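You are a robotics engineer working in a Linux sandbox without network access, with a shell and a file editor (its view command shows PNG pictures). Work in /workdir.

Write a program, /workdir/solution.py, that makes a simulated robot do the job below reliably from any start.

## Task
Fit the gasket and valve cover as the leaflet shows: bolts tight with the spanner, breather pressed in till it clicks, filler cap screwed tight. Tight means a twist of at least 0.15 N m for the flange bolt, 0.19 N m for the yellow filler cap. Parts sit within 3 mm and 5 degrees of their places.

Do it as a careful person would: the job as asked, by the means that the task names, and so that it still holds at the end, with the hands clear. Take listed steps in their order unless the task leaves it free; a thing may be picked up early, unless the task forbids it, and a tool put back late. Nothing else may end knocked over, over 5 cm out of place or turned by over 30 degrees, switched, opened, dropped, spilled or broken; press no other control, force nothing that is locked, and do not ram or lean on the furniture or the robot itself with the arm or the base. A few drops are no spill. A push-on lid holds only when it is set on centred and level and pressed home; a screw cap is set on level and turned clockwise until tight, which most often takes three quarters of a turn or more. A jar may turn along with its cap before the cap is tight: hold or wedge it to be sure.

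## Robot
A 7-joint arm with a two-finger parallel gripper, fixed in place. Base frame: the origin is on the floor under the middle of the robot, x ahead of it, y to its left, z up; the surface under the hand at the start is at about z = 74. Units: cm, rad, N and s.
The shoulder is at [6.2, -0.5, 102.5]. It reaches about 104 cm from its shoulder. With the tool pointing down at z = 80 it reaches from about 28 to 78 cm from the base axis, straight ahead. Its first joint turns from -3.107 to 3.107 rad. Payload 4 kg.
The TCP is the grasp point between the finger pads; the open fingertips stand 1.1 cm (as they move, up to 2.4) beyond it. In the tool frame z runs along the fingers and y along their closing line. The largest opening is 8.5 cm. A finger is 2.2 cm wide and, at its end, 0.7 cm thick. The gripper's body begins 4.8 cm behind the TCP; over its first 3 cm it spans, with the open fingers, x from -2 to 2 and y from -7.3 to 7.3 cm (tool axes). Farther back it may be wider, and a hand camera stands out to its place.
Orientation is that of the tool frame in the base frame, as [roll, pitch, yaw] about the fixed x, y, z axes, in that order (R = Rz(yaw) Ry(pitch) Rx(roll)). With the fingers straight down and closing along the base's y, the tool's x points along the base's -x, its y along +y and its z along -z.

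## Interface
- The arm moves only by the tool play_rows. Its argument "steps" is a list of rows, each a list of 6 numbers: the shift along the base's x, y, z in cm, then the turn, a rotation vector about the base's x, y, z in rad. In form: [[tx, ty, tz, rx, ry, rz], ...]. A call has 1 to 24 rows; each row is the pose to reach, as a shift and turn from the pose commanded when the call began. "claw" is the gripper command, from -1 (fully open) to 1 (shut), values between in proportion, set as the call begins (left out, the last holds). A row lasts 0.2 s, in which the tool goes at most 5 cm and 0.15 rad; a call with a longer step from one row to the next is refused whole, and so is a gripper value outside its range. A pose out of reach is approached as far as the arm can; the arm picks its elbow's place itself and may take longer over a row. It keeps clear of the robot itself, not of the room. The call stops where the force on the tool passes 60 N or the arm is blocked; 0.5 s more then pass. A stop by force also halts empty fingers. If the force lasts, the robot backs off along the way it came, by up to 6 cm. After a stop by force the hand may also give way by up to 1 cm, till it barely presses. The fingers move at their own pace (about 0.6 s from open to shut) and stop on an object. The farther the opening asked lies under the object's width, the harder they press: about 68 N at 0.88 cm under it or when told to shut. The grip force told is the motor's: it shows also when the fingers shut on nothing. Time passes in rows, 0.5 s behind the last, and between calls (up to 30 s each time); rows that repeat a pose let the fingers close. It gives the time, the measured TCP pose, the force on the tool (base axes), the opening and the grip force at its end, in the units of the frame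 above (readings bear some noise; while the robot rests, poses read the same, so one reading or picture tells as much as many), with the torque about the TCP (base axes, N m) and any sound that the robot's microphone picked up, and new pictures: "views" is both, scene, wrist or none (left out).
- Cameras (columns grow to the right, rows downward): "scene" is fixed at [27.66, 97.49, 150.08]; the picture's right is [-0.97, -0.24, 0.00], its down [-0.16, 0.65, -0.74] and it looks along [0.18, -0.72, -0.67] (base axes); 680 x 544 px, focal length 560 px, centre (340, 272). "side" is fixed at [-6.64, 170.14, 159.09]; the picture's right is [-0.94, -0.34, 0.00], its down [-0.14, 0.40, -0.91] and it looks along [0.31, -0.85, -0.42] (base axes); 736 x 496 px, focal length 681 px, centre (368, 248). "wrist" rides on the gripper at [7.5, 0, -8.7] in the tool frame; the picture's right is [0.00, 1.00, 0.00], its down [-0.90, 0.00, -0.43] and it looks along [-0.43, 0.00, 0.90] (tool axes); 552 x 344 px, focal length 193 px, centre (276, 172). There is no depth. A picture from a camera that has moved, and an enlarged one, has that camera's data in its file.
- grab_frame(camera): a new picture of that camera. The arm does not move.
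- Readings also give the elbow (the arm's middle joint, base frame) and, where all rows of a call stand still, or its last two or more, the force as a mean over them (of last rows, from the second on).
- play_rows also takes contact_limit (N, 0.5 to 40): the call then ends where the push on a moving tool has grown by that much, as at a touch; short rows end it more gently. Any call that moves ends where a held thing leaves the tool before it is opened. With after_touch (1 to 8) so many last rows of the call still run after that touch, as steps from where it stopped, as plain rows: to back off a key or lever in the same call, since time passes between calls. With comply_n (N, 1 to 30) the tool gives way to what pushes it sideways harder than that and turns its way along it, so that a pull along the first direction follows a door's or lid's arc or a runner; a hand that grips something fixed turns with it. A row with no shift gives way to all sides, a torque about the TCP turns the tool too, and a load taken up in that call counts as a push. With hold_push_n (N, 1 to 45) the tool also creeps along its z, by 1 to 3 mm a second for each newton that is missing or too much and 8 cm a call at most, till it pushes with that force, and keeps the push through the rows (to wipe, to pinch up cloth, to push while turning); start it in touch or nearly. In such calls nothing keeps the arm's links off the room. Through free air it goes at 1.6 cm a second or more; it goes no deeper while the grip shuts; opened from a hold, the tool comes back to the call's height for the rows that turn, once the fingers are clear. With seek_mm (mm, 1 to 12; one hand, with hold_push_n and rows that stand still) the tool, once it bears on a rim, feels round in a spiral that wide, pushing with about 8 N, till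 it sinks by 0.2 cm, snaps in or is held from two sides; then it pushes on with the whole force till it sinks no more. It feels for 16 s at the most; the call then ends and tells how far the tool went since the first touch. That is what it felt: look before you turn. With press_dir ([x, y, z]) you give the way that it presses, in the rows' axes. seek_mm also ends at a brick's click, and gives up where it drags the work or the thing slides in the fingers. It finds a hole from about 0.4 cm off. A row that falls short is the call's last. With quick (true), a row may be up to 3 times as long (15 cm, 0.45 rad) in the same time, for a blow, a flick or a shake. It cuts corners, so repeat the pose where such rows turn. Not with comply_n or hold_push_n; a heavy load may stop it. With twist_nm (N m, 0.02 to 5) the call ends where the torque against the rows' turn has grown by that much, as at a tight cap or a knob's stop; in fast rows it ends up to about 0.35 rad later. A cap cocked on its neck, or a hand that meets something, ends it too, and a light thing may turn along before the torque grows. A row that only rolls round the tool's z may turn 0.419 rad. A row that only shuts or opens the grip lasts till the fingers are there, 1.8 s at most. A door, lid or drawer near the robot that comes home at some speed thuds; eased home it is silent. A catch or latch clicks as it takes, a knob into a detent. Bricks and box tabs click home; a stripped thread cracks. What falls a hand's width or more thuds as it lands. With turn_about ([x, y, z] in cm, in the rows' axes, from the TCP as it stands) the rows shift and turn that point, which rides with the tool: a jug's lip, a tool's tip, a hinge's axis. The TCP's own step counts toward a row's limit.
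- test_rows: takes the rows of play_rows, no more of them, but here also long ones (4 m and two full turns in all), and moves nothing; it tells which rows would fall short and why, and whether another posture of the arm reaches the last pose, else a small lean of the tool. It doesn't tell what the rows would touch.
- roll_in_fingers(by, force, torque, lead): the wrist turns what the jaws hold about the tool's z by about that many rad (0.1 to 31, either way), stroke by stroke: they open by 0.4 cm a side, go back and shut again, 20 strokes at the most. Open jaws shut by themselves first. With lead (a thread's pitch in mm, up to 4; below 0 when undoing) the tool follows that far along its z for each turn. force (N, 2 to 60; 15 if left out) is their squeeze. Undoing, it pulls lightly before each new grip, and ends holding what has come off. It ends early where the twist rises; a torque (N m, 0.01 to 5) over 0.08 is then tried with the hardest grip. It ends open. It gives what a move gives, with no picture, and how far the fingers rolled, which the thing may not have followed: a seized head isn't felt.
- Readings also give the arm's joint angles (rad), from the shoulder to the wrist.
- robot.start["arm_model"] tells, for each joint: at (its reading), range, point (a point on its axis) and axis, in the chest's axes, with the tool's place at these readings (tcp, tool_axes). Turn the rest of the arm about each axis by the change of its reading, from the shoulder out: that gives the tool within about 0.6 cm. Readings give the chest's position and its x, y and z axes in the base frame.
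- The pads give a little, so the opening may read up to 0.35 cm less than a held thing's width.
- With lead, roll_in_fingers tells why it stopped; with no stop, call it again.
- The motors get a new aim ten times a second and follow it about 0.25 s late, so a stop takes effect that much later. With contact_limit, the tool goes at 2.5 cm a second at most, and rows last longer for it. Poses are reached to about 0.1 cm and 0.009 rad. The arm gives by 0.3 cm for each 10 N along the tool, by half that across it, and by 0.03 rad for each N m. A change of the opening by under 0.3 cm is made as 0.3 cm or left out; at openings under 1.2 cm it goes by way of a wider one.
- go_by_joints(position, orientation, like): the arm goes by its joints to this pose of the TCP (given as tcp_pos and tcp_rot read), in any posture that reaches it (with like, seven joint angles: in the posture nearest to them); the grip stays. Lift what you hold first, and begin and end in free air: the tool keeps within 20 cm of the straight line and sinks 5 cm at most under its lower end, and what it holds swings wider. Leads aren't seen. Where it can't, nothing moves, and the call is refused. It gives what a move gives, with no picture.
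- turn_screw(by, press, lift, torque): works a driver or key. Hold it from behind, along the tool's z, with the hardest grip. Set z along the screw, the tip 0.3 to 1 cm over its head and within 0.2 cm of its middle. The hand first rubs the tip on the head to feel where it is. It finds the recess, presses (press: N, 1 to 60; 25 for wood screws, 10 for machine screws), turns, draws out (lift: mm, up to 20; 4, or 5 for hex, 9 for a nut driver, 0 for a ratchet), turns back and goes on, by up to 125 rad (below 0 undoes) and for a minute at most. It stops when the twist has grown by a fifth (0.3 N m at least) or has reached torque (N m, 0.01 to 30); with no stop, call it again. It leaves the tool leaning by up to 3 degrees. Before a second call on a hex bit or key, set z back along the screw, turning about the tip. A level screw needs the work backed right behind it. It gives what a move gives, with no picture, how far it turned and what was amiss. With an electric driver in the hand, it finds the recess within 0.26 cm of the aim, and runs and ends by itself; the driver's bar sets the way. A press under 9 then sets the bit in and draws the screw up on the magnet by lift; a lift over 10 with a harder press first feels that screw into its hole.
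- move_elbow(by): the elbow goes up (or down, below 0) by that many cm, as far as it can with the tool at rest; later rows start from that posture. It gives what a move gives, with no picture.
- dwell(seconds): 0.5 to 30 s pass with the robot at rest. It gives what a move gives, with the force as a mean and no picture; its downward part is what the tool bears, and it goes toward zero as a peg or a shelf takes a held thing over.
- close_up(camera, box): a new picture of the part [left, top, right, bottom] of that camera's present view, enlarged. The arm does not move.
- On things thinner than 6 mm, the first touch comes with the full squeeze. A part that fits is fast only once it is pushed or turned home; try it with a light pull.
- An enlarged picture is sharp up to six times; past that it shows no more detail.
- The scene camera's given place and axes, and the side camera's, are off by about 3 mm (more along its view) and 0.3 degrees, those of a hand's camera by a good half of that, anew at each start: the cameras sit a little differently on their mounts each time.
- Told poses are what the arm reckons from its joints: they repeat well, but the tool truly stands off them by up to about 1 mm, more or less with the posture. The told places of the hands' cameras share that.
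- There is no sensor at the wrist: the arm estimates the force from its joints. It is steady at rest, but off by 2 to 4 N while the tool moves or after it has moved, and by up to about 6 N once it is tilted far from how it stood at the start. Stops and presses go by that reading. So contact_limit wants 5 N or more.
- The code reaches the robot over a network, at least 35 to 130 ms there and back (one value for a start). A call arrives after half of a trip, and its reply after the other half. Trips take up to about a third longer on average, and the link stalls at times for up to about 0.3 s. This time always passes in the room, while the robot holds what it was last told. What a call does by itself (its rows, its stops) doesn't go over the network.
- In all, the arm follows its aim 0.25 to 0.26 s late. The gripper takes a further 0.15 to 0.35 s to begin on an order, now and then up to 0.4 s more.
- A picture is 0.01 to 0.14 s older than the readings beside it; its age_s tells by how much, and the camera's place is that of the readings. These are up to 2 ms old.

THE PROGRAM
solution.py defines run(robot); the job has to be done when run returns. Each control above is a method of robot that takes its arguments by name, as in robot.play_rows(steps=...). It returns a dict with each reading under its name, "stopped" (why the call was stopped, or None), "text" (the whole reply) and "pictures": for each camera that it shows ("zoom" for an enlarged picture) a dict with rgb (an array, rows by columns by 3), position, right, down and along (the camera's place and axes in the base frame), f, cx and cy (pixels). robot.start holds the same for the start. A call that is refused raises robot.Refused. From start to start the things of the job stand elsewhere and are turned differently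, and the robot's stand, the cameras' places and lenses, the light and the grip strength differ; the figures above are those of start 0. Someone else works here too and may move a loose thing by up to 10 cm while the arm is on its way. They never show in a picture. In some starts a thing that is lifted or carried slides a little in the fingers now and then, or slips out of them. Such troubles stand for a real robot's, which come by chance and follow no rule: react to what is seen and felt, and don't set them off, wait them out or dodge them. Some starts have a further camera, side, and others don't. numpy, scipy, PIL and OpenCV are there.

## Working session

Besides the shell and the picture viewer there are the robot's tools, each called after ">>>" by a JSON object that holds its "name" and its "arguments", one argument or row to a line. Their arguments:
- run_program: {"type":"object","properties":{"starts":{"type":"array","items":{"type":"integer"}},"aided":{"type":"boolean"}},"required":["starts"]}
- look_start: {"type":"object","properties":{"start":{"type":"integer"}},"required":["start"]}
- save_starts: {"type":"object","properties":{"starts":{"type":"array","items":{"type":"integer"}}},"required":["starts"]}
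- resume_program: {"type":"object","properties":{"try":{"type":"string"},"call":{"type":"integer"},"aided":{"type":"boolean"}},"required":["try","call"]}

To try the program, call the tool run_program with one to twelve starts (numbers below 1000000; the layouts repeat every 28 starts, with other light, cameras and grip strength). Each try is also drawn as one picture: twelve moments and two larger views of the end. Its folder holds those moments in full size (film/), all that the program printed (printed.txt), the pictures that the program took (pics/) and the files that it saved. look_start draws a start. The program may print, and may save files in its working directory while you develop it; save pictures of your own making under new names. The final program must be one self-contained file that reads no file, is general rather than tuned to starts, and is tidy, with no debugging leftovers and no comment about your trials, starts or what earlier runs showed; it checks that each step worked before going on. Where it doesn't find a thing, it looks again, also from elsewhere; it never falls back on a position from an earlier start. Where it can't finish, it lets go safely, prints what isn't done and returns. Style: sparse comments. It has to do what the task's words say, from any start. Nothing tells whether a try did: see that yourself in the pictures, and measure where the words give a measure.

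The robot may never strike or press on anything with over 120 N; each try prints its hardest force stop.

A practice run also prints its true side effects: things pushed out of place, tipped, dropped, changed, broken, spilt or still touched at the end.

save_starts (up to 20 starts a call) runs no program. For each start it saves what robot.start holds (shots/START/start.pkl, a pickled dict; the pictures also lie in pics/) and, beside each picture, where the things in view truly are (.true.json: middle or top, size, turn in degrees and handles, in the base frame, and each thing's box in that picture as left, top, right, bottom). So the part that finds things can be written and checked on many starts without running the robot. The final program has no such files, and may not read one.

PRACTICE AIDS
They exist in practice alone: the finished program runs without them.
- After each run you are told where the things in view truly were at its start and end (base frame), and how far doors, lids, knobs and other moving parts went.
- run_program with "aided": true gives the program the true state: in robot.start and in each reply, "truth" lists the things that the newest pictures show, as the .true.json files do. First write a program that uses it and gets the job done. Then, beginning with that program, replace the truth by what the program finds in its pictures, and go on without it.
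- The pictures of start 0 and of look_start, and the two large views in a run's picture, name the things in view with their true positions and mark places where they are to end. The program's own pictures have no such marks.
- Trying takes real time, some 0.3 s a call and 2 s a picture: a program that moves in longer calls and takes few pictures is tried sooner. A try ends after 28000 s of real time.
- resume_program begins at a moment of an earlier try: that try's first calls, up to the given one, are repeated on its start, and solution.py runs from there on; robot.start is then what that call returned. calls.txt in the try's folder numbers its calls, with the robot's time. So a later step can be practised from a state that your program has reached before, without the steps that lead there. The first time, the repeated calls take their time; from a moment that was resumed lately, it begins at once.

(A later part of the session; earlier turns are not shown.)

```bash
cd /workdir && cat src/h_hand.py
```

```text
# ---------------------------------------------------------------- taking and setting down

def cloud(points, spacing, radius, margin=0.0):
    """Spheres that fill the box round points, widened by margin."""
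    low, high = points.min(0) - margin * (X + Y), points.max(0) + margin * (X + Y)
    return balls(*[np.linspace(a, b, int(np.ceil((b - a) / spacing)) + 1) for a, b in zip(low, high)], radius)


def towards(goals, room=1.4, rise=HOVER):
    """What it costs a hold to bring its part to one of the goals and to open there by room."""
    def onward(hold, obstacles):
        way = easiest(goals, hold.held, obstacles, (hold.width, min(hold.width + room, FULLY_OPEN)), rise=rise)
        return way and way[0]

    return onward


def remembered(onward):
    memo = {}

    def cost(hold, obstacles):
        key = tuple(np.round(hold.held(np.eye(3)).ravel(), 1))
        if key not in memo:
            memo[key] = onward(hold, obstacles)
        return memo[key]

    return cost


def laid(part, places, held, width):
    """The places, tipped as far as the hand's lean demands and raised till part and fingers clear the bench."""
    result = []
    for place in places:
        fingers = (place * held.inv()).R[:, 2]
        excess = np.arccos(np.clip(-fingers[2], -1, 1)) - 0.87
        if excess > (1.5 if part.size < 10 else 0):
            continue
        place = place.turned(unit(np.cross(Z, fingers)) * excess) if excess > 0 else place
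        tips = carried(place * held.inv(), hand_spheres(round(width, 1)))
        lowest = min(place(part.shape.points)[:, 2].min(), (tips[:, 2] - tips[:, 3]).min() - 0.06)
        result.append(place if part is spanner else place.shifted((TABLE - lowest) * Z))
    return result


class Hand:
    def __init__(self, arm, bench):
        self.arm, self.bench = arm, bench
        self.part = self.width = self.held = self.gripped = self.planned = self.likeness = self.origin = None
        self.blocked = []

    @property
    def thing(self):
        return self.arm.pose * self.held

    def holds(self, part, thing):
        """The part's holds, but for those in which the hand has met something."""
        marks = 5 * np.eye(3)
        return [hold for hold in HOLDS[part]
                if all(np.abs(thing(hold.tool(marks)) - tool(marks)).max() > 0.7 for tool in self.blocked)]

    def take(self, part, onward):
        """Picks up a part in a hold that onward accepts, first moving it to a better place if need be."""
        bench, onward = self.bench, remembered(onward)

        def direct(thing, obstacles, count=None):
            return choose_hold([h for h in self.holds(part, thing) if h.direct][:count], thing, obstacles, onward)

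        def effort(thing):
            obstacles = bench.obstacles(thing)
            choice = direct(thing, obstacles)
            return choice[0] if choice else 50 + (not choose_hold(HOLDS[part], thing, obstacles, lambda *_: 0))

        thing = None if part in bench.lost else min(bench.loose[part], key=effort, default=None)
        for _ in range(5):
            thing = bench.locate(part, thing)
            choice = direct(thing, bench.obstacles(thing))
            if choice:
                return self.grasp(part, thing, *choice[1:])
            thing = self.move_aside(part, thing, partial(direct, count=12)) or self.make_room(part, thing)
        raise Trouble("the %s cannot be taken as it is needed" % part.name)

    def free_places(self, part, near, obstacles):
        top, middle, rest = self.bench.top, part.shape.middle * (X + Y), part.rests[0]
        if part is spanner:
            yield from part.twins(top * flat([*SPANNER_REST, -TABLE], -np.pi / 2) * rest.shifted(-middle))
            return
        lying = rest.shifted(Z * (TABLE - rest(part.shape.points)[:, 2].min()) - middle)
        footprint = cloud(lying(part.shape.points) * (X + Y) + Z * (TABLE + 0.4), 1.0, 0.3, 1.2 if part.large else 3.5)
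        spots = [top([x, y, -TABLE]) for x in range(-16, 9, 3) for y in range(-50, 51, 3)]
        spots.sort(key=lambda p: np.linalg.norm((p - near)[:2]) + 2 * abs(np.linalg.norm((p - SHOULDER)[:2]) - 54))
        for p in spots:
            if obstacles.gaps(np.r_[p + Z * (TABLE + 7.1), 7.0][None]) > 0:
                for yaw in np.arange(12) * np.pi / 6:
                    if obstacles.gaps(carried(flat(p, yaw), footprint)).min() > 0:
                        yield flat(p, yaw) * lying

    def move_aside(self, part, thing, suits=lambda *_: True):
        """Lays a part down in a free place that suits; returns where, or None if it cannot be reached."""
        obstacles = self.bench.obstacles(thing)
        places = list(islice((p for p in self.free_places(part, thing.p, obstacles) if suits(p, obstacles)), 24))
        onward = remembered(lambda hold, _: towards(laid(part, places, hold.held, hold.width))(hold, obstacles))
        choice = choose_hold(self.holds(part, thing), thing, obstacles, onward)
        say('aside', part.name, len(places), bool(choice))  # DEV
        if not choice:
            return None
        self.grasp(part, thing, *choice[1:])
        return self.put_down(places)

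    def make_room(self, part, thing):
        """Moves away a loose neighbour of a part that cannot be reached."""
        bench, spheres = self.bench, carried(thing, cloud(part.shape.points, 1.5, 0))
        near = [(Boxes(other.boxes(pose)).gaps(spheres).min(), other, pose)
                for other in PARTS for pose in bench.loose[other] if pose is not thing]
        for gap, other, pose in sorted(near, key=lambda n: n[0]):
            if gap < 3 and self.move_aside(other, bench.locate(other, pose)):
                return thing
        dev_mark(DEV['job'], 'stuck')  # DEV
        raise Trouble("the %s cannot be reached" % part.name)

    def grasp(self, part, thing, hold, q):
        arm, bench, up = self.arm, self.bench, HOVER * way_out(thing * hold.tool)
        arm.grip(hold.gape)
        bench.go((thing * hold.tool).shifted(up), q)
        fit = Fit(bench.pictures(part, thing), part.shape.moved(Pose(R=thing.R)), Pose(thing.p), FLAT_FREEDOM, 0.4)
        now = fit.pose * Pose(R=thing.R)
        say('grasp', part.name, HOLDS[part].index(hold), hold.cost, hold.gape, hold.tool, 'hover', thing.inv() * now, fit.quality)  # DEV
        if fit.quality < 0.3 or part.apart(now, thing) > (0.8 if part.large else 0.45):
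            raise Trouble("the %s is no longer where it was" % part.name)
        if part.round and abs(thing.R[2, 0]) > 0.8:
            now.R = thing.R
        goal = now * hold.tool
        arm.settle(goal, contact_limit=10)
        if np.linalg.norm(arm.pose.p - goal.p) > 0.25:
            self.blocked.append(goal)
        else:
            spare = arm.pose(Z * fingertip(hold.width))[2] - TABLE
            if part in (gasket, spanner) and spare < 0.25:
                arm.shift(-(spare + 0.05) * Z)
            arm.grip(hold.width - 0.35 if part is gasket else 0)
        if abs(arm.opening - hold.width) > 0.3:
            last()  # DEV
            arm.grip(hold.gape)
            arm.shift(up)
            raise Trouble("the %s was not gripped" % part.name)
        bench.loose[part].remove(thing)
        self.part, self.width, self.origin, self.blocked, arm.dropped = part, arm.opening, now, [], False
        self.held = self.gripped = hold.held.shifted(arm.pose.inv()(goal.p) * (X + Z))
        self.planned = hold.held
        self.likeness = None if part.large else Likeness(self.picture(), part.shape.placed(self.thing))
        caught = arm.shift(up, step=0.8, contact_limit=25)
        self.check()
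        if caught:
            arm.line(goal, contact_limit=25)
            self.release(hold.gape, up)
            self.blocked.append(goal)
            raise Trouble("the %s does not come free" % part.name)

    def check(self):
        arm, part = self.arm, self.part
        if arm.dropped or arm.opening < 0.15:
            self.part, self.bench.lost[part] = None, self.thing(part.shape.middle)
            raise Trouble("the %s slipped out of the fingers" % part.name)
        if abs(arm.opening - self.width) > 0.35:
            self.width = arm.opening
            raise Trouble("the %s has shifted in the fingers" % part.name)

    def picture(self):
        return self.arm.snap((self.arm.pose * self.gripped)(self.part.shape.points), margin=1.2)

    def follow(self, held):
        """Takes note of where the part now sits in the hand; plans are made anew only after a real slide."""
        say('follow', self.held.inv() * held, dev_err(self.part, self.arm.pose * held, self.arm.pose))  # DEV
        self.held = held
        change = self.planned * held.inv()
        if np.linalg.norm(change.p) > 0.4 or np.linalg.norm(rotvec(change.R)) > 0.06:
            self.planned = held

    def sight(self, views):
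        """Fits the held part, which can slide and pitch between the pads; returns whether it was seen well."""
        pads = Pose(Z * (fingertip(self.arm.opening) - 0.5))
        shape, freedom, reach, needed = self.part.shape, (0.6, 0.04, 0.4, 0.02, 0.2, 0.02), 0.6, 0.4
        if self.part is spanner:
            shape, freedom, reach, needed = Shape(JAWS, any_edge), (0.4, 0.03, 0.04, 0.01, 0.1, 0.01), 0.3, 0.7
            pads.R = self.held.R
        fit = Fit(views, shape.moved(pads.inv() * self.held), self.arm.pose * pads, freedom, reach)
        say('sight', fit.quality)  # DEV
        if fit.quality > needed:
            self.follow(self.arm.pose.inv() * fit.pose * pads.inv() * self.held)
        return fit.quality > needed

    def watch(self):
        """Follows any slide of the part in the fingers."""
        self.check()
        if self.part.large:
            if not self.sight(self.bench.pictures(self.part, self.thing)):
                raise Trouble("the %s has turned in the fingers" % self.part.name)
        elif self.part is not spanner or not self.sight([self.arm.snap(self.thing.p, margin=2.2)]):
            self.follow(self.likeness.slide(self.picture()) * self.gripped)

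    def carry(self, goals, room=1.4, rise=HOVER):
        """Brings the part over the goal that is easiest to reach, and returns that goal."""
        for _ in range(4):
            planned = self.planned
            goal = self.hover(goals, room, rise)
            self.watch()
            if self.planned is planned:
                return goal
        raise Trouble("the %s keeps sliding in the fingers" % self.part.name)

    def hover(self, goals, room=1.4, rise=HOVER):
        widths = (self.width, min(self.width + room, FULLY_OPEN))
        way = easiest(goals, self.planned, self.bench.obstacles(), widths, rise=rise, clearance=-0.05)
        if not way:
            raise Trouble("the %s cannot be brought to its place" % self.part.name)
        _, goal, q = way
        tool, load = goal * self.planned.inv(), carried(self.held, cloud(self.part.shape.points, 3.0, 0.1))
        try:
            self.bench.go(tool.shifted(rise * way_out(tool)), q, load)
        finally:
            self.check()
        return goal

    def steer(self, goal, point=ORIGIN):
        """Brings the part to goal, most exactly at its point."""
        stop = self.arm.settle(goal * self.held.inv(), self.held(point), contact_limit=10)
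        self.check()
        return stop

    def lower(self, goal, force, beyond=0.4):
        """Lowers the part until it bears on something; returns how far above goal that is."""
        for _ in range(2):
            before = self.thing.p[2] - goal.p[2]
            self.arm.shift(-(before + beyond) * Z, step=0.15, contact_limit=force)
            self.check()
            left = self.thing.p[2] - goal.p[2]
            if left < 0.3:
                break
        return left

    def release(self, width, away=HOVER * Z):
        """Lets go and draws back; returns where the part was left."""
        part, thing, self.part = self.part, self.part.plain(self.thing), None
        self.bench.loose[part].append(thing)
        self.arm.grip(min(width, FULLY_OPEN))
        self.arm.shift(away, step=0.8, contact_limit=25)
        return thing

    def put_down(self, places):
        goal = self.hover(laid(self.part, places, self.planned, self.width))
        if not self.part.large:
            self.watch()
        self.steer(goal.shifted(0.7 * Z))
        self.lower(goal, 8, beyond=0.15)
        return self.release(self.width + 1.4)

    def let_go(self):
        """Gets clear after a mishap, laying down whatever is still held."""
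        arm = self.arm
        if self.part is None and arm.reply["finger_force"] > 5:
            arm.grip(min(arm.opening + 1.2, FULLY_OPEN))
        arm.shift(3 * Z, contact_limit=25)
        for _ in range(2):
            if self.part:
                with suppress(Trouble):
                    self.put_down(list(islice(self.free_places(self.part, self.origin.p, self.bench.obstacles()), 60)))
        if self.part:
            arm.shift((TABLE - self.thing.p[2]) * Z, step=0.4, contact_limit=8)
            self.release(self.width + 1.4)
```

```bash
cd /workdir && cat src/i_job.py
```

```text
# ---------------------------------------------------------------- the job

BOLT_TWIST, CAP_TWIST = 0.5, 0.6
BOLT_TIP = np.array([4.3, 0, 0])
THREAD, PITCH, CAP_PITCH = 0.55, 0.1, 0.4
HEX_TOP, HEX_ACROSS = 0.83, 0.98
JAW_HEIGHT = HEX_TOP - 0.03
STANDOFF, ENGAGED = 2.0, 0.25
SWEEP = np.radians(np.arange(0, 71, 5))


def jaws_of(pose, up):
    """The frame of a spanner's jaws, whichever side of it is up: x out of their mouth, z towards up."""
    return pose * flat(ORIGIN, JAW_ANGLE) * (Pose() if pose.R[:, 2] @ up > 0 else OVER)


def jaws_at(centre, slope, yaw, off):
    """The jaws drawn off a bolt's centre, the shaft rising by slope."""
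    return flat(centre - off * heading(yaw), yaw).turned(np.cross(Z, heading(yaw)) * slope, centre)


class Job:
    def __init__(self, robot):
        self.arm = Arm(robot)
        self.bench = Bench(self.arm)
        self.hand = Hand(self.arm, self.bench)
        self.spanner_way, self.cap_turns = None, 0.0

    @property
    def mouths(self):
        return self.bench.fitted[cover][0](np.column_stack([BOLT_HOLES, np.full(len(BOLT_HOLES), BOSS_HEIGHT)]))

    def fix(self, part, thing, seat):
        self.bench.loose[part].remove(thing)
        self.bench.fitted[part].append(seat)

    def unfix(self, part, why):
        self.bench.lost[part] = self.bench.fitted[part].pop().p
        return Trouble("the %s %s" % (part.name, why))

    def seat(self, part):
        return self.bench.head.shifted(GASKET_THICK * Z * (part is cover))

    def seated(self, part):
        """Looks whether the gasket or the cover lies on its seat, and takes note."""
        bench, seat = self.bench, self.seat(part)
        bench.loose[part], bench.fitted[part], bench.lost[part] = [seat], [], seat.p
        views = bench.ear_views(seat.shifted(BOSS_HEIGHT * Z * (part is cover)))
        free = Fit(views, part.shape, seat, (0.5, 0.5, 0.3, 0.05, 0.05, 0.03), 0.5).pose
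        level = Fit(views, part.shape, flat(free.p, free.yaw).at_height(seat.p[2]), FLAT_FREEDOM, 0.2)
        say('laid', part.name, seat.inv() * free, seat.inv() * level.pose, level.quality, part.apart(level.pose, seat), part.apart(free, level.pose), dev_err(part, level.pose), tru(part.name))  # DEV
        if level.quality < 0.4 or part.apart(level.pose, seat) > 0.25 or part.apart(free, level.pose) > 0.45:
            return False
        self.fix(part, seat, level.pose)
        del bench.lost[part]
        return True

    def fell_home(self, part):
        return np.linalg.norm((self.bench.lost.get(part, ORIGIN) - self.bench.head.p)[:2]) < 3 and self.seated(part)

    def lay_gasket(self):
        hand, seat = self.hand, self.seat(gasket)
        if self.fell_home(gasket):
            return
        hand.take(gasket, towards([seat.shifted(Z)]))
        hand.carry([seat.shifted(Z)])
        goal = seat * Pose(0.7 * Z, rot(np.cross(seat.inv()(self.arm.pose.p) * X, Z) * 0.013))
        hand.steer(goal.shifted(Z))
        hand.lower(goal, 6)
        hand.release(2.0)
        if not self.seated(gasket):
            raise Trouble("the gasket does not lie on its seat")

    def lay_cover(self):
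        hand, seat = self.hand, self.seat(cover)
        if self.fell_home(cover):
            return
        hand.take(cover, towards([seat]))
        hand.carry([seat])
        hand.steer(seat.shifted(Z))
        left = hand.lower(seat, 10)
        say('lower', left)  # DEV
        hand.release(hand.width + 2.2)
        if not self.seated(cover):
            raise Trouble("the cover does not lie on its seat")

    def stand_over(self, point, yaws, widths, skip, rise):
        """Brings the open fingers over point, as upright as the arm can; returns the pose with their tips on it."""
        arm, obstacles = self.arm, self.bench.obstacles(skip)
        back = np.cross(heading(bearing(point - SHOULDER)), Z)
        for lean in np.arange(0, 0.3, 0.02):
            poses = [down(point + Z * fingertip(widths[0]), yaw).turned(back * lean, point) for yaw in yaws]
            way = easiest(poses, Pose(), obstacles, widths, rise=rise)
            if way:
                say('over', lean, way[2])  # DEV
                arm.grip(widths[1])
                self.bench.go(way[1].shifted(rise * Z), way[2])
                return way[1]
        raise Trouble("the hand cannot get over a part")

    def feel_in(self):
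        self.arm.play([self.arm.aim] * 3, hold_push_n=8, seek_mm=5, press_dir=[0, 0, -1])
        last()  # DEV
        self.hand.check()

    def withdraw(self, width):
        """Lets go of an upright part and backs off it."""
        self.arm.grip(width)
        return self.hand.release(width, Z - 3 * self.arm.pose.R[:, 2])

    def insert_bolt(self, k):
        arm, bench, hand, mouth = self.arm, self.bench, self.hand, self.mouths[k]
        goals, standing = upright_at(mouth + 3.0 * Z), Pose(mouth + THREAD * Z, UPRIGHT)
        if np.linalg.norm((bench.lost.get(bolt, ORIGIN) - mouth)[:2]) < 3 and bench.look(mouth, 20):
            if Fit([arm.snap(mouth, margin=2.5)], BOLT_HEAD, standing, (0.4, 0.3, 0.3, 0.4, 0, 0), 0.4).quality > 0.5:
                del bench.lost[bolt]
                return bench.fitted[bolt].append(standing)
        hand.take(bolt, towards(goals, 2.0))
        goal = hand.carry(goals, 2.0, 3.0)
        hand.steer(goal.shifted(1.6 * Z), BOLT_TIP)
        say('aim', dev_err(bolt, hand.thing), (hand.thing(BOLT_TIP) - mouth))  # DEV
        if hand.lower(goal, 6, beyond=0) > 0.5:
            say('SEEK', hand.thing(BOLT_TIP) - mouth)  # DEV
            self.feel_in()
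            if hand.thing.p[2] - goal.p[2] > 1.0 or np.linalg.norm((hand.thing.p - mouth)[:2]) > 0.7:
                raise Trouble("the bolt did not go into its hole")
        self.fix(bolt, self.withdraw(2.6), standing)

    def run_down(self, k):
        """Turns a bolt in with a light grip, only as far as it runs freely."""
        arm, bolts, mouth = self.arm, self.bench.fitted[bolt], self.mouths[k]
        bolts[k] = Pose(mouth, UPRIGHT).at_height(bolts[k].p[2])
        pose = self.stand_over(bolts[k].p + 0.3 * Z, [bearing(mouth - SHOULDER) + 0.52], (HEX_ACROSS, 2.2), bolts[k], 2.0)
        upright, stops = pose.R[2, 2] < -0.9999, 0
        if arm.settle(pose, contact_limit=10):
            raise Trouble("the fingers did not get round the bolt's head")
        if arm.grip(HEX_ACROSS - 0.4) < HEX_ACROSS - 0.2:
            raise self.unfix(bolt, "does not stand in its hole")
        arm.grip(2.2)
        for _ in range(8 if upright else 50):
            stop = arm.call("roll_in_fingers", by=10.4 if upright else 1.05, force=7, torque=0.06, lead=10 * PITCH)
            rolled = arm.reply["fingers rolled"]
            say('rolled', rolled, bool(stop))  # DEV
            sunk = min(rolled / (2 * np.pi) * PITCH, bolts[k].p[2] - mouth[2])
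            bolts[k], pose = bolts[k].shifted(-sunk * Z), pose.shifted(-sunk * Z)
            stops = stops + 1 if stop and rolled < 0.7 else int(bool(stop))
            if stops == 2:
                break
            arm.settle(down(pose.p, arm.pose.yaw) if upright else pose, turn=0.14)
        arm.shift(2 * Z, contact_limit=25)
        fit = Fit([arm.snap(mouth, margin=2)], BOLT_HEAD, Pose(mouth, UPRIGHT), (0.5, 0.06, 0.06, 0.4, 0, 0), 0.4)  # DEV
        say('down', bolts[k].p - mouth, fit.pose.p - mouth, fit.quality, dev_err(bolt, Pose(mouth, UPRIGHT)))  # DEV
        if stops < 2:
            raise Trouble("the bolt does not run down")
        bolts[k] = Pose(mouth, UPRIGHT)

    def fit_bolt(self, k):
        if len(self.bench.fitted[bolt]) == k:
            self.insert_bolt(k)
            if k == 0:
                self.seated(cover)
        if not self.bench.fitted[cover]:
            self.lay_cover()
        self.run_down(k)

    def swing_of(self, k, held, obstacles):
        """The easiest stretch through which the spanner can turn a bolt, as (cost, slope, last yaw); or None."""
        centre, tool = self.mouths[k] + JAW_HEIGHT * Z, jaws_of(held, -Z).inv()
        shaft = carried((tool * held).shifted(-0.23 * Z), balls(np.arange(-15.5, -1.9, 0.5), [-0.4, 0.4], [0], 0.38))
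        for slope in (0.06, 0.13, 0.22):
            ways = []
            for yaw in np.arange(0, 2 * np.pi - 0.01, SWEEP[1]):
                way = True
                for jaws in (jaws_at(centre, slope, yaw, off) for off in (0, STANDOFF)):
                    way = (way and obstacles.gaps(carried(jaws, shaft)).min() > 0
                           and ease(jaws * tool, obstacles, (1.0,), 2.0, 0.25))
                ways.append(way)
            swings = [((ways * 2)[i:i + len(SWEEP)], i * SWEEP[1]) for i in range(len(ways))]
            swings = [(max(way[0] for way in swing) + 5 * slope, slope, yaw) for swing, yaw in swings
                      if all(swing) and np.abs(np.diff([way[1] for way in swing], axis=0)).max() < 1.2]
            if swings:
                return min(swings)
        return None

    def take_spanner(self, k):
        def onward(hold, obstacles):
            swings = [self.swing_of(n, hold.held, obstacles) for n in range(k, bolt.count)]
            return swings[0] and np.mean([swing[0] if swing else 20 for swing in swings])

        if self.spanner_way is None:
            self.spanner_way = sum((pose.R[:, 0] for pose in self.bench.loose[spanner]), ORIGIN)
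        self.hand.take(spanner, onward)

    def return_spanner(self):
        bench, hand = self.bench, self.hand
        places = list(hand.free_places(spanner, None, None))
        if hand.part:
            hand.put_down([place for place in places if place.R[:, 0] @ self.spanner_way >= 0])
        for _ in range(3):
            thing = bench.locate(spanner, *bench.loose[spanner])
            if min(spanner.apart(thing, place) for place in places) < 2:
                return
            if not hand.move_aside(spanner, thing):
                break
        raise Trouble("the spanner is not back on its rest")

    def wielding(self, jaws):
        """The tool pose that puts the spanner's jaws there."""
        return jaws * jaws_of(self.hand.held, -Z).inv()

    def twist(self, centre):
        return self.arm.torque[2] + np.cross(self.arm.pose.p - centre, self.arm.force)[2] / 100

    def bring_spanner(self, k):
        """Brings the spanner's jaws before a bolt; returns their slope and the yaw at which strokes end."""
        hand = self.hand
        for _ in range(5):
            planned = hand.planned
            swing = hand.part and self.swing_of(k, planned, self.bench.obstacles())
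            if not swing or spanner.apart(planned, hand.gripped) > 2.5:
                if hand.part:
                    hand.let_go()
                self.take_spanner(k)
                continue
            _, slope, end = swing
            jaws = jaws_at(self.mouths[k] + JAW_HEIGHT * Z, slope, end + SWEEP[9], STANDOFF)
            goal = hand.hover([self.wielding(jaws) * hand.held], 0.0, 2.0)
            hand.watch()
            if hand.planned is planned and not hand.steer(goal):
                return slope, end
        raise Trouble("the spanner cannot be brought to a bolt")

    def sight_bolt(self, k):
        """Sees the jaws and the bolt's head in one picture; returns the head's middle and the bearing of a corner."""
        hand, mouth = self.hand, self.mouths[k]
        for _ in range(2):
            hand.check()
            view = self.arm.snap([hand.thing.p, mouth + JAW_HEIGHT * Z], margin=1.4)
            head = Fit([view], BOLT_HEAD, Pose(mouth, UPRIGHT), (0, 0.3, 0.3, 0.3, 0, 0), 0.35)
            if hand.sight([view]) and head.quality > 0.4:
                return head.pose.p + JAW_HEIGHT * Z, hexagon(view, head.pose.p + HEX_TOP * Z, HEX_ACROSS)
            hand.watch()
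        raise Trouble("the spanner's jaws are not seen before the bolt")

    def engage(self, jaws, yaw):
        """Slides the jaws onto the head, swaying them from side to side where they butt on it."""
        arm, home = self.arm, self.wielding(jaws(yaw, ENGAGED))
        self.hand.steer(self.wielding(jaws(yaw, 1.6)) * self.hand.held)
        for sway in (0, 0.2, -0.3, 0.4):
            if sway:
                pressed, aside = arm.pose.shifted(0.25 * heading(yaw)), sway * np.cross(Z, heading(yaw))
                arm.play([pressed.shifted(aside * np.sin(a)) for a in np.linspace(0, 2 * np.pi, 22)], contact_limit=20)
            arm.line(home, step=0.2, contact_limit=10)
            say('engage', sway, jaws(yaw, 0).R.T @ (arm.pose.p - home.p), arm.force)  # DEV
            self.hand.check()
            if np.linalg.norm(arm.pose.p - home.p) < 0.3:
                return True
        return False

    def stroke(self, jaws, yaw, end):
        """Turns the bolt until it is tight or the swing ends; returns the yaw reached, and whether it is tight."""
        twists, tight = [0.0] * 3, False
        while yaw > end + 0.05 and not tight:
            yaw -= SWEEP[1]
            self.arm.play([self.wielding(jaws(yaw, ENGAGED))] * 3, twist_nm=0.8)
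            twists.append(self.twist(jaws(yaw, 0).p))
            tight = np.mean(twists[-3:]) >= BOLT_TWIST or twists[-1] >= 2 * BOLT_TWIST
        say('stroke', np.degrees([yaw, end]), np.round(twists[3:], 2))  # DEV
        yaw += 0.02 + 0.08 * np.clip(twists[-1], 0, 1)
        self.arm.play([self.wielding(jaws(yaw, ENGAGED))] * 3)
        return yaw, tight

    def tighten(self, k):
        """Takes strokes until two in a row, each with the spanner set on anew, meet the full twist."""
        arm, hand = self.arm, self.hand
        planned, firm = False, 0
        for _ in range(14):
            if planned is not hand.planned:
                slope, end = self.bring_spanner(k)
                planned, yaw = hand.planned, end + SWEEP[9]
            centre, corner = self.sight_bolt(k)
            start = end + SWEEP[-1] - (end + SWEEP[-1] - corner) % (np.pi / 3)
            back = np.r_[np.linspace(yaw, start, 14), start]
            if arm.play([self.wielding(jaws_at(centre, slope, a, STANDOFF)) for a in back]):
                hand.check()
                raise Trouble("the spanner was stopped beside the bolt")
            centre, corner = self.sight_bolt(k)
            yaw = start + np.clip(wrap(corner - start, np.pi / 3) / 2, -0.05, 0.05)
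            say('hex', centre - self.mouths[k], np.degrees([start, yaw]))  # DEV
            jaws = partial(jaws_at, centre, slope)
            if self.engage(jaws, yaw):
                yaw, tight = self.stroke(jaws, yaw, end)
                firm = firm + 1 if tight else 0
            arm.line(self.wielding(jaws(yaw, STANDOFF)), step=0.4)
            if firm == 2:
                arm.shift(2 * Z)
                return
        raise Trouble("the bolt did not come tight")

    def press(self):
        """Pushes down in small steps until the breather clicks or the push is as hard as it may be."""
        arm, start = self.arm, self.arm.force[2]
        for _ in range(20):
            if "snap" in arm.heard or arm.force[2] - start > 46 or arm.play([arm.aim.shifted(-0.15 * Z)] * 3):
                break
        say('pressed', arm.heard, arm.force[2] - start, tru('breather'))  # DEV
        arm.shift(Z * 0.012 * max(arm.force[2] - start, 0), step=0.2)

    def insert_breather(self):
        arm, hand = self.arm, self.hand
        goals = upright_at(self.bench.fitted[cover][0](GROMMET))
        hand.take(breather, towards(goals))
        goal = hand.carry(goals, rise=3.0)
        hand.steer(goal.shifted(1.6 * Z), 1.2 * X)
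        say('aim', dev_err(breather, hand.thing))  # DEV
        arm.heard = ""
        if hand.lower(goal, 6) > 1.1:
            self.feel_in()
        say('left', hand.thing.p - goal.p)  # DEV
        if hand.thing.p[2] - goal.p[2] > 1.15 or np.linalg.norm((hand.thing.p - goal.p)[:2]) > 0.7:
            raise Trouble("the breather did not go into its grommet")
        self.press()
        say("at", hand.thing.p - goal.p)  # DEV
        self.fix(breather, self.withdraw(hand.width + 1.4), goal)

    def fit_breather(self):
        """Presses the breather in from the grip, and from above where it has not clicked by then."""
        arm, fitted = self.arm, self.bench.fitted[breather]
        if not fitted:
            self.insert_breather()
        if "snap" in arm.heard and not DEV.get('top'):  # DEV
            return  # DEV
        arm.heard = ""  # DEV
        if "snap" not in arm.heard:
            tip = fitted[0](-3.4 * X)
            pose = self.stand_over(tip, bearing(tip - SHOULDER) + np.array([0, 1.5, -1.5]), (0, 0), fitted[0], 2.0)
            arm.line(pose.shifted(-0.4 * Z), step=0.15, contact_limit=8)
            if arm.pose.p[2] > pose.p[2] - 0.3:
                self.press()
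            height = arm.pose.p[2] - pose.p[2]
            say('top press', height)  # DEV
            arm.shift(2 * Z)
            if "snap" not in arm.heard and not -0.25 < height < 0.12:
                raise self.unfix(breather, "did not click in")

    def set_cap(self):
        hand = self.hand
        goals = [flat(self.bench.fitted[cover][0](FILLER - 0.2 * Z), yaw) for yaw in np.arange(12) * np.pi / 6]
        hand.take(cap, towards(goals, rise=2.0))
        goal = hand.carry(goals, rise=2.0)
        hand.steer(goal.shifted(0.7 * Z))
        left = hand.lower(goal, 6)
        say('aim', dev_err(cap, hand.thing), left)  # DEV
        self.fix(cap, hand.release(hand.width + 1.4, 2.8 * Z), goal)
        self.cap_turns = 0.0

    def wind_cap(self, sense):
        """Turns the cap by its rib through one stroke, clockwise for a sense of 1; returns whether it came tight."""
        arm, fitted, twist = self.arm, self.bench.fitted[cap], 0.0
        arm.roll_to(1.07 * sense + wrap(arm.roll - 1.07 * sense, np.pi))
        if abs(arm.grip(0) - 1.2) > 0.3:
            raise self.unfix(cap, "is not on its neck")
        start = arm.roll
        if arm.roll_to(-sense * np.pi / 2, **(dict(hold_push_n=6, twist_nm=0.5) if sense > 0 else {})):
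            last()  # DEV
            for _ in range(8):
                arm.play([arm.aim.turned(-0.02 * Z)] * 3)
                twist = arm.torque[2]
                if twist >= CAP_TWIST:
                    break
            arm.play([arm.pose] * 2)
        last(); say('wound', start - arm.roll, float(twist), tru('cap'))  # DEV
        self.cap_turns += (start - arm.roll) / (2 * np.pi)
        height = self.bench.fitted[cover][0](FILLER)[2] - 0.25 - CAP_PITCH * np.clip(self.cap_turns, 0, 1.5)
        fitted[0] = flat(arm.pose.p, arm.pose.yaw).at_height(height)
        arm.grip(5.6)
        arm.line(down(fitted[0].p + (2.35 + fingertip(1.2)) * Z, arm.aim.yaw))
        return twist >= CAP_TWIST

    def fit_cap(self):
        arm, fitted = self.arm, self.bench.fitted[cap]
        if not fitted:
            self.set_cap()
        first = bearing(fitted[0].p - SHOULDER) + 1.07
        yaw = first + wrap(fitted[0].yaw - first, np.pi)
        if arm.settle(self.stand_over(fitted[0].p + 2.35 * Z, [yaw], (1.2, 5.6), fitted[0], 1.8), contact_limit=10):
            raise self.unfix(cap, "does not sit level")
        if not any(self.wind_cap(1) for _ in range(7)):
            raise self.unfix(cap, "does not come tight")
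        if self.cap_turns < 0.5:
            for _ in range(3):
                self.wind_cap(-1)
            raise self.unfix(cap, "went on askew")
        arm.shift(2.2 * Z)

    def stand_clear(self):
        self.bench.look(self.bench.top([-10, 0, 0]), 42, self.bench.head.yaw)

    def steps(self):
        bolts = range(bolt.count)
        return ([("find the cylinder head", self.bench.find_head), ("find the parts", self.bench.survey),
                 ("lay the gasket", self.lay_gasket), ("lay the cover", self.lay_cover)]
                + [("put in bolt %d" % (k + 1), partial(self.fit_bolt, k)) for k in bolts]
                + [("tighten bolt %d" % (k + 1), partial(self.tighten, k)) for k in bolts]
                + [("put the spanner back", self.return_spanner), ("press the breather in", self.fit_breather),
                   ("screw the filler cap on", self.fit_cap)])

    def attempt(self, name, step, tries=6):
        """Does a step, getting clear and beginning it anew after each mishap; returns whether it was done."""
        while tries > 0:
            for action in (step, self.hand.let_go):
                try:
                    action()
                except (Trouble, self.arm.robot.Refused) as trouble:
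                    print("%s: %s" % (name, trouble))
                    dev_trouble(name, trouble)  # DEV
                    tries -= 3 if isinstance(trouble, Missing) else 1
                else:
                    if action is step:
                        return True
        return False


def run(robot):
    robot = DevRobot(robot)  # DEV
    job = Job(robot)
    steps = job.steps()
    steps = dev_steps(job, steps)  # DEV
    undone, halted = [], False
    for name, step in steps:
        if halted or not job.attempt(name, step):
            undone.append(name)
            halted = halted or "spanner" not in name or job.hand.part is not None
    if job.bench.leaflet and job.hand.part is None:
        job.attempt("stand clear", job.stand_clear)
    print("Not done: " + ", ".join(undone) if undone else "Done.")
    dev_end(undone)  # DEV
```

```bash
cd /workdir && cat src/z_dev.py build.sh dev/mock.py dev/mk.sh dev/u.py dev/ed.py; ls exp dev dev/layouts
```

```text
# DEV-ONLY SECTION
import pickle, inspect, time
DEV = dict(n=0, truth=None, log=None)
STD = ('clock','tcp_pos','tcp_rot','ft_force','torque','opening','finger_force','joint angles','elbow','chest position','chest axes',"joints allow a turn about the tool's z of")
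def dev_log(*a):
    if DEV['log'] is None: DEV['log'] = open('log.txt', 'w')
    builtins.print(*a, file=DEV['log'], flush=True)
def dev_picture(reply, view, camera):
    DEV['n'] += 1
    who = [f.function for f in inspect.stack(0)[2:6]]
    view.number = DEV['n']
    pic = dict(reply['pictures']['zoom']); pic['rgb'] = cv2.imencode('.png', view.rgb)[1]
    pickle.dump(dict(pic=pic, p=view.tool.p, R=view.tool.R, cp=view.pose.p, cR=view.pose.R, truth=reply.get('truth'), opening=view.opening, who=who, camera=camera), open('v%03d.pkl' % DEV['n'], 'wb'))
    dev_log('PIC', DEV['n'], camera, who)
class DevRobot:
    def __init__(self, robot):
        self.r = robot; self.Refused = robot.Refused; self.n = 0
        s = dict(robot.start)
        if 'arm_model' not in s or s.get('clock', 1) > 0:
            s = dict(robot.dwell(seconds=0.5)); s['pictures'] = {}
            for k in ('wrist', 'scene', 'side'):
                s['pictures'][k] = robot.grab_frame(camera=k)['pictures'][k]
            self.n = 4
        self.start = s; DEV['rng'] = np.random.default_rng(int(abs(sum(s['pictures']['scene']['position'])) * 1000) + SEED)
    def __getattr__(self, name):
        def f(**kw):
            job = DEV.get('job'); part = job and job.hand.part
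            if name == 'go_by_joints' and part and INJECT.get(part.name, 0) > DEV['rng'].random():
                INJECT[part.name] *= INJECT.get('decay', 0)
                t = min(DEV['rng'].uniform(0.1, 1.15), 1); q = job.arm.q + t * (np.array(kw['like']) - job.arm.q); P = forward(q)[2]
                try: self.r.go_by_joints(position=P.p.tolist(), orientation=Rotation.from_matrix(P.R).as_euler('xyz').tolist(), like=q.tolist()); self.n += 1
                except self.Refused: pass
                self.r.play_rows(steps=[[0] * 6] * 4, claw=float(max(1 - 2 * (job.arm.opening + DEV['rng'].uniform(0.8, 2.5)) / 8.5, -1)))
                r = dict(self.r.play_rows(steps=[[0] * 6] * 4, claw=1.0)); self.n += 1
                r['stopped'] = 'INJECTED: the held thing left the tool'; r['text'] += '\n' + r['stopped']
                dev_log('# INJECT', part.name, round(t, 2))
            else: r = getattr(self.r, name)(**kw)
            self.n += 1
            if r.get('truth'): DEV['truth'] = r['truth']
            if 'tcp_pos' in r:
                k = {a: round(b, 2) if isinstance(b, float) else b for a, b in kw.items() if a not in ('steps', 'like', 'position', 'orientation')}
                extra = [l for l in r['text'].split('\n') if l.split(':')[0] not in STD and l != r['stopped'] and not l.startswith('stops so')]
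                who = [x.function for x in inspect.stack(0)[1:7] if x.function not in ('play', 'line', 'call', 'shift', 'run', '<module>')][:2]
                DEV['line'] = ' '.join(map(str, (self.n, r['clock'], name[:4], k, r['tcp_pos'], r['tcp_rot'], 'F', r['ft_force'], 'T', r['torque'], 'o', r['opening'], r['finger_force'], (r['stopped'] or '').split('; the commanded')[0], extra or '')))
                dev_log(DEV['line'], '/'.join(who), 'q', r['joint angles'])
            return r
        return f
def say(*a):
    a = [np.round(x, 2).tolist() if isinstance(x, (np.ndarray, float)) else '<%s %s>' % (np.round(x.p, 2).tolist(), np.round(np.degrees(rotvec(x.R)), 1).tolist()) if isinstance(x, Pose) else x for x in a]
    dev_log('#', *a)
def last(tag=''): dev_log('#', DEV['line'])
def tru(name): return [t for t in DEV['truth'] or [] if name in t['name']]

def dev_fit(fit, views):
    import os
    DEV['f'] = DEV.get('f', 0) + 1
    rec = [(getattr(e.view, 'number', 0), e.view.project(fit.pose(e.points)).astype(np.float32), e.found.astype(np.float32), e.weight.astype(np.float32)) for e in fit.edges]
    pickle.dump((rec, fit.quality, fit.pose.p, fit.pose.R), open('fits.pkl', 'ab'))
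def tru(name): return [(t['centre'], t['yaw'], t['tilt']) for t in DEV['truth'] or [] if name in t['name']]

def dev_err(part, pose, frame=None):
    c = pose(part.shape.middle * ([1, 0, 0] if part is spanner else 1)); T = tru(part.name)
    if not T: return part.name[:3] + '?'
    t = min(T, key=lambda t: np.linalg.norm(t[0] - c)); d = np.array(t[0]) - c
    if frame: d = d @ frame.R
    return '%s(%d,%d,%d;%d)' % (part.name[:3], *np.round(d * 10), t[2])
def dev_enc(x):
    if isinstance(x, Pose): return ('POSE', x.p.tolist(), x.R.tolist())
    if isinstance(x, Part): return ('PART', PARTS.index(x))
    if isinstance(x, Hold): return [('HOLD', i, HOLDS[p].index(x)) for i, p in enumerate(PARTS) if x in HOLDS[p]][0]
    if isinstance(x, np.ndarray): return ('ARR', x.tolist())
    if isinstance(x, dict): return {dev_enc(k): dev_enc(v) for k, v in x.items() if not isinstance(v, (Arm, Bench, View, Hand))}
    if isinstance(x, Likeness): return ('LIKE', dev_enc(vars(x)))
    if isinstance(x, list): return [dev_enc(v) for v in x]
    if isinstance(x, np.generic): return x.item()
    return x if isinstance(x, (int, float, str, set, tuple)) else None
def dev_dec(x):
    if isinstance(x, tuple) and x and x[0] == 'LIKE': o = Likeness.__new__(Likeness); vars(o).update(dev_dec(x[1])); return o
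    if isinstance(x, tuple) and x and x[0] == 'POSE': return Pose(x[1], x[2])
    if isinstance(x, tuple) and x and x[0] == 'PART': return PARTS[x[1]]
    if isinstance(x, tuple) and x and x[0] == 'HOLD': return HOLDS[PARTS[x[1]]][x[2]]
    if isinstance(x, tuple) and x and x[0] == 'ARR': return np.array(x[1])
    if isinstance(x, dict): return {dev_dec(k): dev_dec(v) for k, v in x.items()}
    if isinstance(x, list): return [dev_dec(v) for v in x]
    return x
def dev_mark(job, name):
    dev_log('MARK', name, job.arm.robot.n, DEV.get('name'), 'cpu %.0f' % time.process_time())
    open('state_%s.txt' % name, 'w').write(repr(dev_enc(dict(step=DEV.get('step'), n=job.arm.robot.n, arm=dict(correction=job.arm.correction, gain=job.arm.gain, aim=job.arm.aim), bench=vars(job.bench), hand=vars(job.hand), job=vars(job)))))
STATE = None
INJECT = {}
SEED = 0
STOP = 99
def dev_steps(job, steps):
    DEV['job'], DEV['troubles'], first = job, [], 0
    if STATE:
        s = dev_dec(STATE); first = s['step']
        for o, k in ((job.arm, 'arm'), (job.bench, 'bench'), (job.hand, 'hand'), (job, 'job')): vars(o).update({a: b for a, b in s[k].items() if b is not None})
        job.arm.robot.n += s['n']
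    def wrapped(i, name, step):
        def f():
            again = DEV.get('step') == i
            DEV['step'], DEV['name'], DEV['again'] = i, name, DEV['again'] + 'r' if again else ''
            dev_mark(job, str(i) + DEV['again']); step()
        return name, f
    return [wrapped(i, *s) for i, s in enumerate(steps)][first:STOP]
def dev_trouble(name, trouble):
    dev_log('# TROUBLE', name, trouble); DEV['troubles'].append('%d %s' % (DEV['step'], str(trouble)[:60]))
import builtins
def print(*a): dev_log('PRINT', *a)
def dev_end(steps):
    builtins.print('FAILED at ' + steps[0] if steps else 'DONE', '; '.join(DEV['troubles']))
    dev_log('# END', 'FAILED at ' + steps[0] if steps else 'DONE')
#!/bin/bash
# build.sh exp.py [run_dir_prefix mark]
cd /workdir
cat $(ls src/[a-y]_*.py) src/z_dev.py $1 > solution.py
if [ -n "$2" ]; then d=$(ls -d runs/$2* | head -1); echo "STATE = $(cat $d/state_$3.txt)" >> solution.py; echo $d $(grep "MARK $3 " $d/log.txt); fi
python3 -c "exec(open('/workdir/solution.py').read())" && date
# kinematic mock with perfect sight: tests logic and planning.  usage: mock.py layouts...
exec(open('/workdir/dev/u.py').read());src()
import time,types,traceback
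VERB='-v' in sys.argv
DEV={}
def say(*a):
    if VERB or a[0] in('aside','rake'): OUT.append(' '.join(str(np.round(x,2)) if isinstance(x,(float,np.ndarray)) else str(x) for x in a if not isinstance(x,Pose)))
def last(*a): pass
dev_mark=dev_picture=last
def dev_err(*a): return ''
tru=dev_err
def dev_trouble(n,t): OUT.append('TROUBLE %s: %s'%(n,t))
class Fit:
    def __init__(s,views,shape,guess,*a,**k):
        s.pose=Pose(guess.p,guess.R);s.quality=1.;s.score=1
        s.edges=[types.SimpleNamespace(view=v,misses=lambda p:np.zeros(3),scale=1,weight=np.ones(50)) for v in views]
def hexagon(view,m,*a,**k): return float(np.round(m[0]))
def lettering(*a): return .3
class Likeness:
    def __init__(s,*a): pass
    def slide(s,v): return Pose()
class Mock:
    class Refused(Exception): pass
    def __init__(s,n):
        s.start=start(n);s.q=np.array(s.start['joint angles']);s.pose=forward(s.q)[2];s.open=8.5;s.n=0;s.t=0;s.flips=0
    def rep(s,stop=None,text='',**k):
        s.n+=1
        return dict(tcp_pos=s.pose.p,tcp_rot=Rotation.from_matrix(s.pose.R).as_euler('xyz'),opening=s.open,ft_force=[0,0,0],torque=[0,0,1.],finger_force=0,stopped=stop,text=text+' heard: snap',**{'joint angles':s.q},**k)
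    def play_rows(s,steps,claw=None,**k):
        base=prev=s.job.arm.aim;assert 0<len(steps)<=24
        for r in steps:
            p=base.turned(r[3:]).shifted(r[:3]);v=rotvec(prev.R.T@p.R)
            assert np.linalg.norm(p.p-prev.p)<=5 and np.linalg.norm(v)<=(.419 if np.abs(v[:2]).max()<1e-3 else .15),'row too long'
            opts=[o for d in (0,-.01,.01,-.03,.03,-.08,.08,-.2,.2) for o in inverse(p,s.q[2]+d) if slack(o)>-.04]
            q=min(opts,key=lambda o:np.linalg.norm(o-s.q),default=None)
            if q is None or np.abs(q-s.q).max()>1.5: OUT.append('SHORT');return s.rep(text='out of reach')
            s.q,s.pose,prev=q,p,p;s.t+=.2
        if claw is not None:
            s.open=(1-claw)/2*8.5
            f=sys._getframe(3)
            if f.f_code.co_name=='grasp' and s.open<f.f_locals['hold'].width: s.open=f.f_locals['hold'].width
            elif s.open==0 and 'cap' in f.f_code.co_name: s.open=1.2
            elif f.f_code.co_name=='run_down': s.open=max(s.open,1)
        return s.rep('torque' if 'hold_push_n' in k and 'twist_nm' in k and s.job.cap_turns>1 else None)
    def go_by_joints(s,position,orientation,like):
        s.t+=np.abs(s.q-like).max()*3+.7;s.q=np.array(like);s.pose=Pose(position,Rotation.from_euler('xyz',orientation).as_matrix());return s.rep()
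    def roll_in_fingers(s,**k): return s.rep('the twist rose',**{'fingers rolled':.1})
def layout(n):
    f='/workdir/dev/layouts/%d.pkl'%n
    if os.path.exists(f):
        d=pickle.load(open(f,'rb'));return Pose(*d['leaflet']),{p:[Pose(*x) for x in d[p.name]] for p in PARTS}
    top=true_head(n).at_height(74);L={p:[] for p in PARTS};L[spanner]=[top*flat([-17.5,-34.3,2.03],-np.pi/2)]
    for t in truth(n):
        k=t['name'].split()[-1];c=np.array(t['centre']);y=np.radians(t['yaw']);p=dict(cover=cover,cap=cap,gasket=gasket,valve=breather,bolt=bolt).get(k)
        if p: L[p].append(flat(c*[1,1,0],y+np.pi/2*p.large)*Pose(-p.shape.middle*X)*p.rests[0])
    return top*Pose(19*X),L
def make(n):
    r=Mock(n);j=r.job=Job(r);b=j.bench;b.head=true_head(n);b.leaflet,b.loose=layout(n);DEV['job']=j
    j.arm.snap=lambda *a,**k:types.SimpleNamespace(pose=j.arm.pose*j.arm.mount,tool=j.arm.pose)
    return j
_print=print
def print(*a): pass
if __name__=='__main__':
  for n in [int(a) for a in sys.argv[1:] if a[0]!='-'] or range(28):
    OUT=[];t=time.time();j=make(n);res='ok'
    try:
        for name,step in j.steps()[2:]:
            t1=time.time()
            if not j.attempt(name,step,1): res='FAIL';break
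            if time.time()-t1>12: OUT.append('slow %s %.0f'%(name,time.time()-t1))
        j.stand_clear()
    except Exception: res='CRASH '+traceback.format_exc(-2)
    _print(n,res,'calls %d sim %.0f cpu %.0f'%(j.arm.robot.n,j.arm.robot.t,time.time()-t),('\n' if VERB else ' | ').join(OUT),flush=True)
#!/bin/bash
export OMP_NUM_THREADS=1 OPENBLAS_NUM_THREADS=1
L=${@:-$(seq 0 27)}
echo $L | tr ' ' '\n' | xargs -P2 -n1 python3 /workdir/dev/mock.py 2>&1 | sort -n -s -k1,1 | cut -c1-260 | head -40
import sys,pickle,glob,json,os
sys.path.insert(0,'/workdir/dev')
exec(open('/workdir/src/a_base.py').read())
from mont import mont
np.set_printoptions(precision=3,suppress=True,linewidth=170)
def rundir(n):
    return sorted(glob.glob('/workdir/runs/%03d_*'%n))[0] if isinstance(n,int) else '/workdir/runs/'+n
def load(run,name):
    f=glob.glob(rundir(run)+f'/**/{name}.pkl',recursive=True)[0]
    d=pickle.load(open(f,'rb'));v=View(d['pic']);v.tool=Pose(d['p'],d['R']);v.truth=d.get('truth');v.d=d;return v
def grid(v,frame,half,step,tick=1):
    im,_=v.plan(frame,half,step);im=im.copy()
    h,w=im.shape[:2]
    o=im.copy()
    for k in np.arange(-int(half[0]/tick),int(half[0]/tick)+1)*tick:
        x=int(round(w//2+k/step));cv2.line(o,(x,0),(x,h),(0,255,255),1);cv2.putText(im,'%g'%k,(x+2,12),0,.4,(0,255,255),1)
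    for k in np.arange(-int(half[1]/tick),int(half[1]/tick)+1)*tick:
        y=int(round(h//2+k/step));cv2.line(o,(0,y),(w,y),(0,255,255),1);cv2.putText(im,'%g'%k,(2,y-2),0,.4,(0,255,255),1)
    return cv2.addWeighted(im,.8,o,.2,0)
def show(ims,cols=2,path='/workdir/dev/v.png'): mont(ims,cols,path)
def tri(obs):
    A=np.zeros((3,3));b=np.zeros(3)
    for v,uv in obs:
        d=v.ray(np.array(uv,float));M=np.eye(3)-np.outer(d,d);A+=M;b+=M@v.pose.p
    P=np.linalg.solve(A,b)
    return P,[np.round(v.project(P)-uv,1) for v,uv in obs]
from lay import truth
def start(s): return pickle.load(open(f'/workdir/shots/{s}/start.pkl','rb'))
def true_head(s):
    g=[t for t in truth(s%28) if t['name']=='cork gasket'][0]
    yaw=np.radians(round((g['yaw']+90)/45)*45)
    c=np.array(g['centre']);
    if s%28==15: c=np.array([66,-10.5,0])
    return flat(flat([c[0],c[1],81.8],yaw)([1,30.5,0]),yaw)
TOP=lambda p,a=0: Pose(p,rot(Z*a)@np.array([[0,1,0],[1,0,0],[0,0,-1.]]))
def pic(run,n):
    d=pickle.load(open(rundir(run)+'/v%03d.pkl'%n,'rb'));d['pic']['rgb']=cv2.imdecode(d['pic']['rgb'],1)
    v=View(d['pic']);v.pose=Pose(d['cp'],d['cR']);v.tool=Pose(d['p'],d['R']);v.truth=d.get('truth');v.opening=d['opening'];v.who=d['who'];v.number=n;v.camera=d['camera'];return v
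def tagged(run,tag):
    return [pic(run,int(l.split()[2])) for l in open(rundir(run)+'/log.txt') if l.startswith('TAG') and l.split()[1] in tag.split()]
def allpics(run):
    return [pic(run,int(os.path.basename(f)[1:4])) for f in sorted(glob.glob(rundir(run)+'/v[0-9]*.pkl'))]
def lab(im,t):
    im=np.ascontiguousarray(im).copy();cv2.putText(im,str(t),(4,16),0,.55,(0,0,0),3);cv2.putText(im,str(t),(4,16),0,.55,(0,255,255),1);return im
def runs(n): return [os.path.basename(x) for x in sorted(glob.glob('/workdir/runs/%03d_*'%n),key=lambda x:int(x.split('start')[1].split('_')[0]))]
def snum(r): return int(r.split('start')[1].split('_')[0])
def src(*names):
    for f in sorted(glob.glob('/workdir/src/[b-y]_*.py')): exec(compile(open(f).read(),f,'exec'),globals())
def dev_fit(*a): pass
def dev_log(*a): pass
def say(*a): print(*[np.round(x,3) if isinstance(x,(np.ndarray,float)) else x for x in a])
def draw(fits,v=None,k=2):
    if not isinstance(fits,list): fits=[fits]
    v=v or fits[0].edges[0].view
    im=cv2.resize(v.rgb,None,fx=k,fy=k,interpolation=cv2.INTER_CUBIC)
    for f in fits:
      for e in f.edges:
        if e.view is not v: continue
        for p,q,w in zip(v.project(f.pose(e.points)),e.found,e.weight):
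            good=w>.25 and np.linalg.norm(p-q)<1.5
            cv2.circle(im,tuple(np.round(((p+.5)*k-.5)*16).astype(int).tolist()),16,(0,255,0) if good else (255,0,0),-1,cv2.LINE_AA,4)
    return im
_g={}
def gains(run,cam='wrist'):
    if (run,cam) not in _g:
        H=true_head(snum(run)).at_height(74)
        v=tagged(run,'survey' if cam=='wrist' else 'scene')[-1 if cam!='wrist' else 2];im,ok=v.plan(H*Pose([-10,0,0]),(14,60),.5);m=np.median(im[ok],0)
        _g[run,cam]=np.array([.43,.333,.237])/(m/m.sum())
    return _g[run,cam]
def bal(run,tag):
    vs=tagged(run,tag)
    for v in vs: v.rgb=np.clip(v.rgb*gains(run,v.camera),0,255).astype(np.uint8)
    return vs
def x6(P): return np.r_[P.p*10,rotvec(P.R)*1000].round(1)
def fits_of(run):
    F={}
    try:
        f=open(rundir(run)+'/fits.pkl','rb')
        while True:
            rec,q,p,R=pickle.load(f)
            F.setdefault(tuple(sorted({r[0] for r in rec})),[]).append((Pose(p,R),q))
    except (EOFError,FileNotFoundError): return F
def measured(run,name):
    out=[];ns=[];F=None
    for l in open(rundir(run)+'/log.txt'):
        if l.startswith('PIC'): ns.append(int(l.split()[1]))
        if l.startswith('# measure '+name):
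            F=F or fits_of(run);k=tuple(ns[-(4 if name in('cover','gasket') else 2):])
            if k in F: out.append(([pic(run,n) for n in k],F[k][0][0]))
    return out
def dev_dec(x):
    if isinstance(x, tuple) and x and x[0] == 'POSE': return Pose(x[1], x[2])
    if isinstance(x, tuple) and x and x[0] == 'PART': return PARTS[x[1]]
    if isinstance(x, tuple) and x and x[0] == 'ARR': return np.array(x[1])
    if isinstance(x, dict): return {dev_dec(k): dev_dec(v) for k, v in x.items()}
    if isinstance(x, list): return [dev_dec(v) for v in x]
    return x
def drops(n=25):
    for r in runs(n):
        for d in pickle.load(open(rundir(r)+'/drops.pkl','rb')):
            b=Bench(None);vars(b).update(dev_dec(d['bench']))
            yield r,PARTS[d['part']],b,d
def sub(path, a, b):
    path='/workdir/src/'+path; s=open(path).read(); assert s.count(a)>=1,(path,a); open(path,'w').write(s.replace(a,b))
def cut(path, a, b, new):
    path='/workdir/src/'+path; s=open(path).read(); i=s.index(a); j=s.index(b,i+1) if b else len(s); open(path,'w').write(s[:i]+new+s[j:])
dev:
cal.py
coarse.py
col.py
det.py
drops.py
ed.py
lay.py
layouts
lg.sh
m0.png
m1.png
m2.png
m3.png
m4.png
map.py
mk.sh
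mock.py
mont.py
pairs.pkl
plan.py
pv.py
ref.py
summ.py
tr.py
track.py
u.py
v.png
v2.png

dev/layouts:
0.pkl
1.pkl
10.pkl
11.pkl
12.pkl
13.pkl
14.pkl
15.pkl
16.pkl
17.pkl
18.pkl
19.pkl
2.pkl
20.pkl
21.pkl
22.pkl
23.pkl
24.pkl
3.pkl
4.pkl
5.pkl
6.pkl
7.pkl
8.pkl

exp:
drop.py
e1.py
e10.py
e11.py
e2.py
e3.py
e4.py
e5.py
e6.py
e7.py
e8.py
e9.py
lib0.py
none.py
roll.py
slips.py
```

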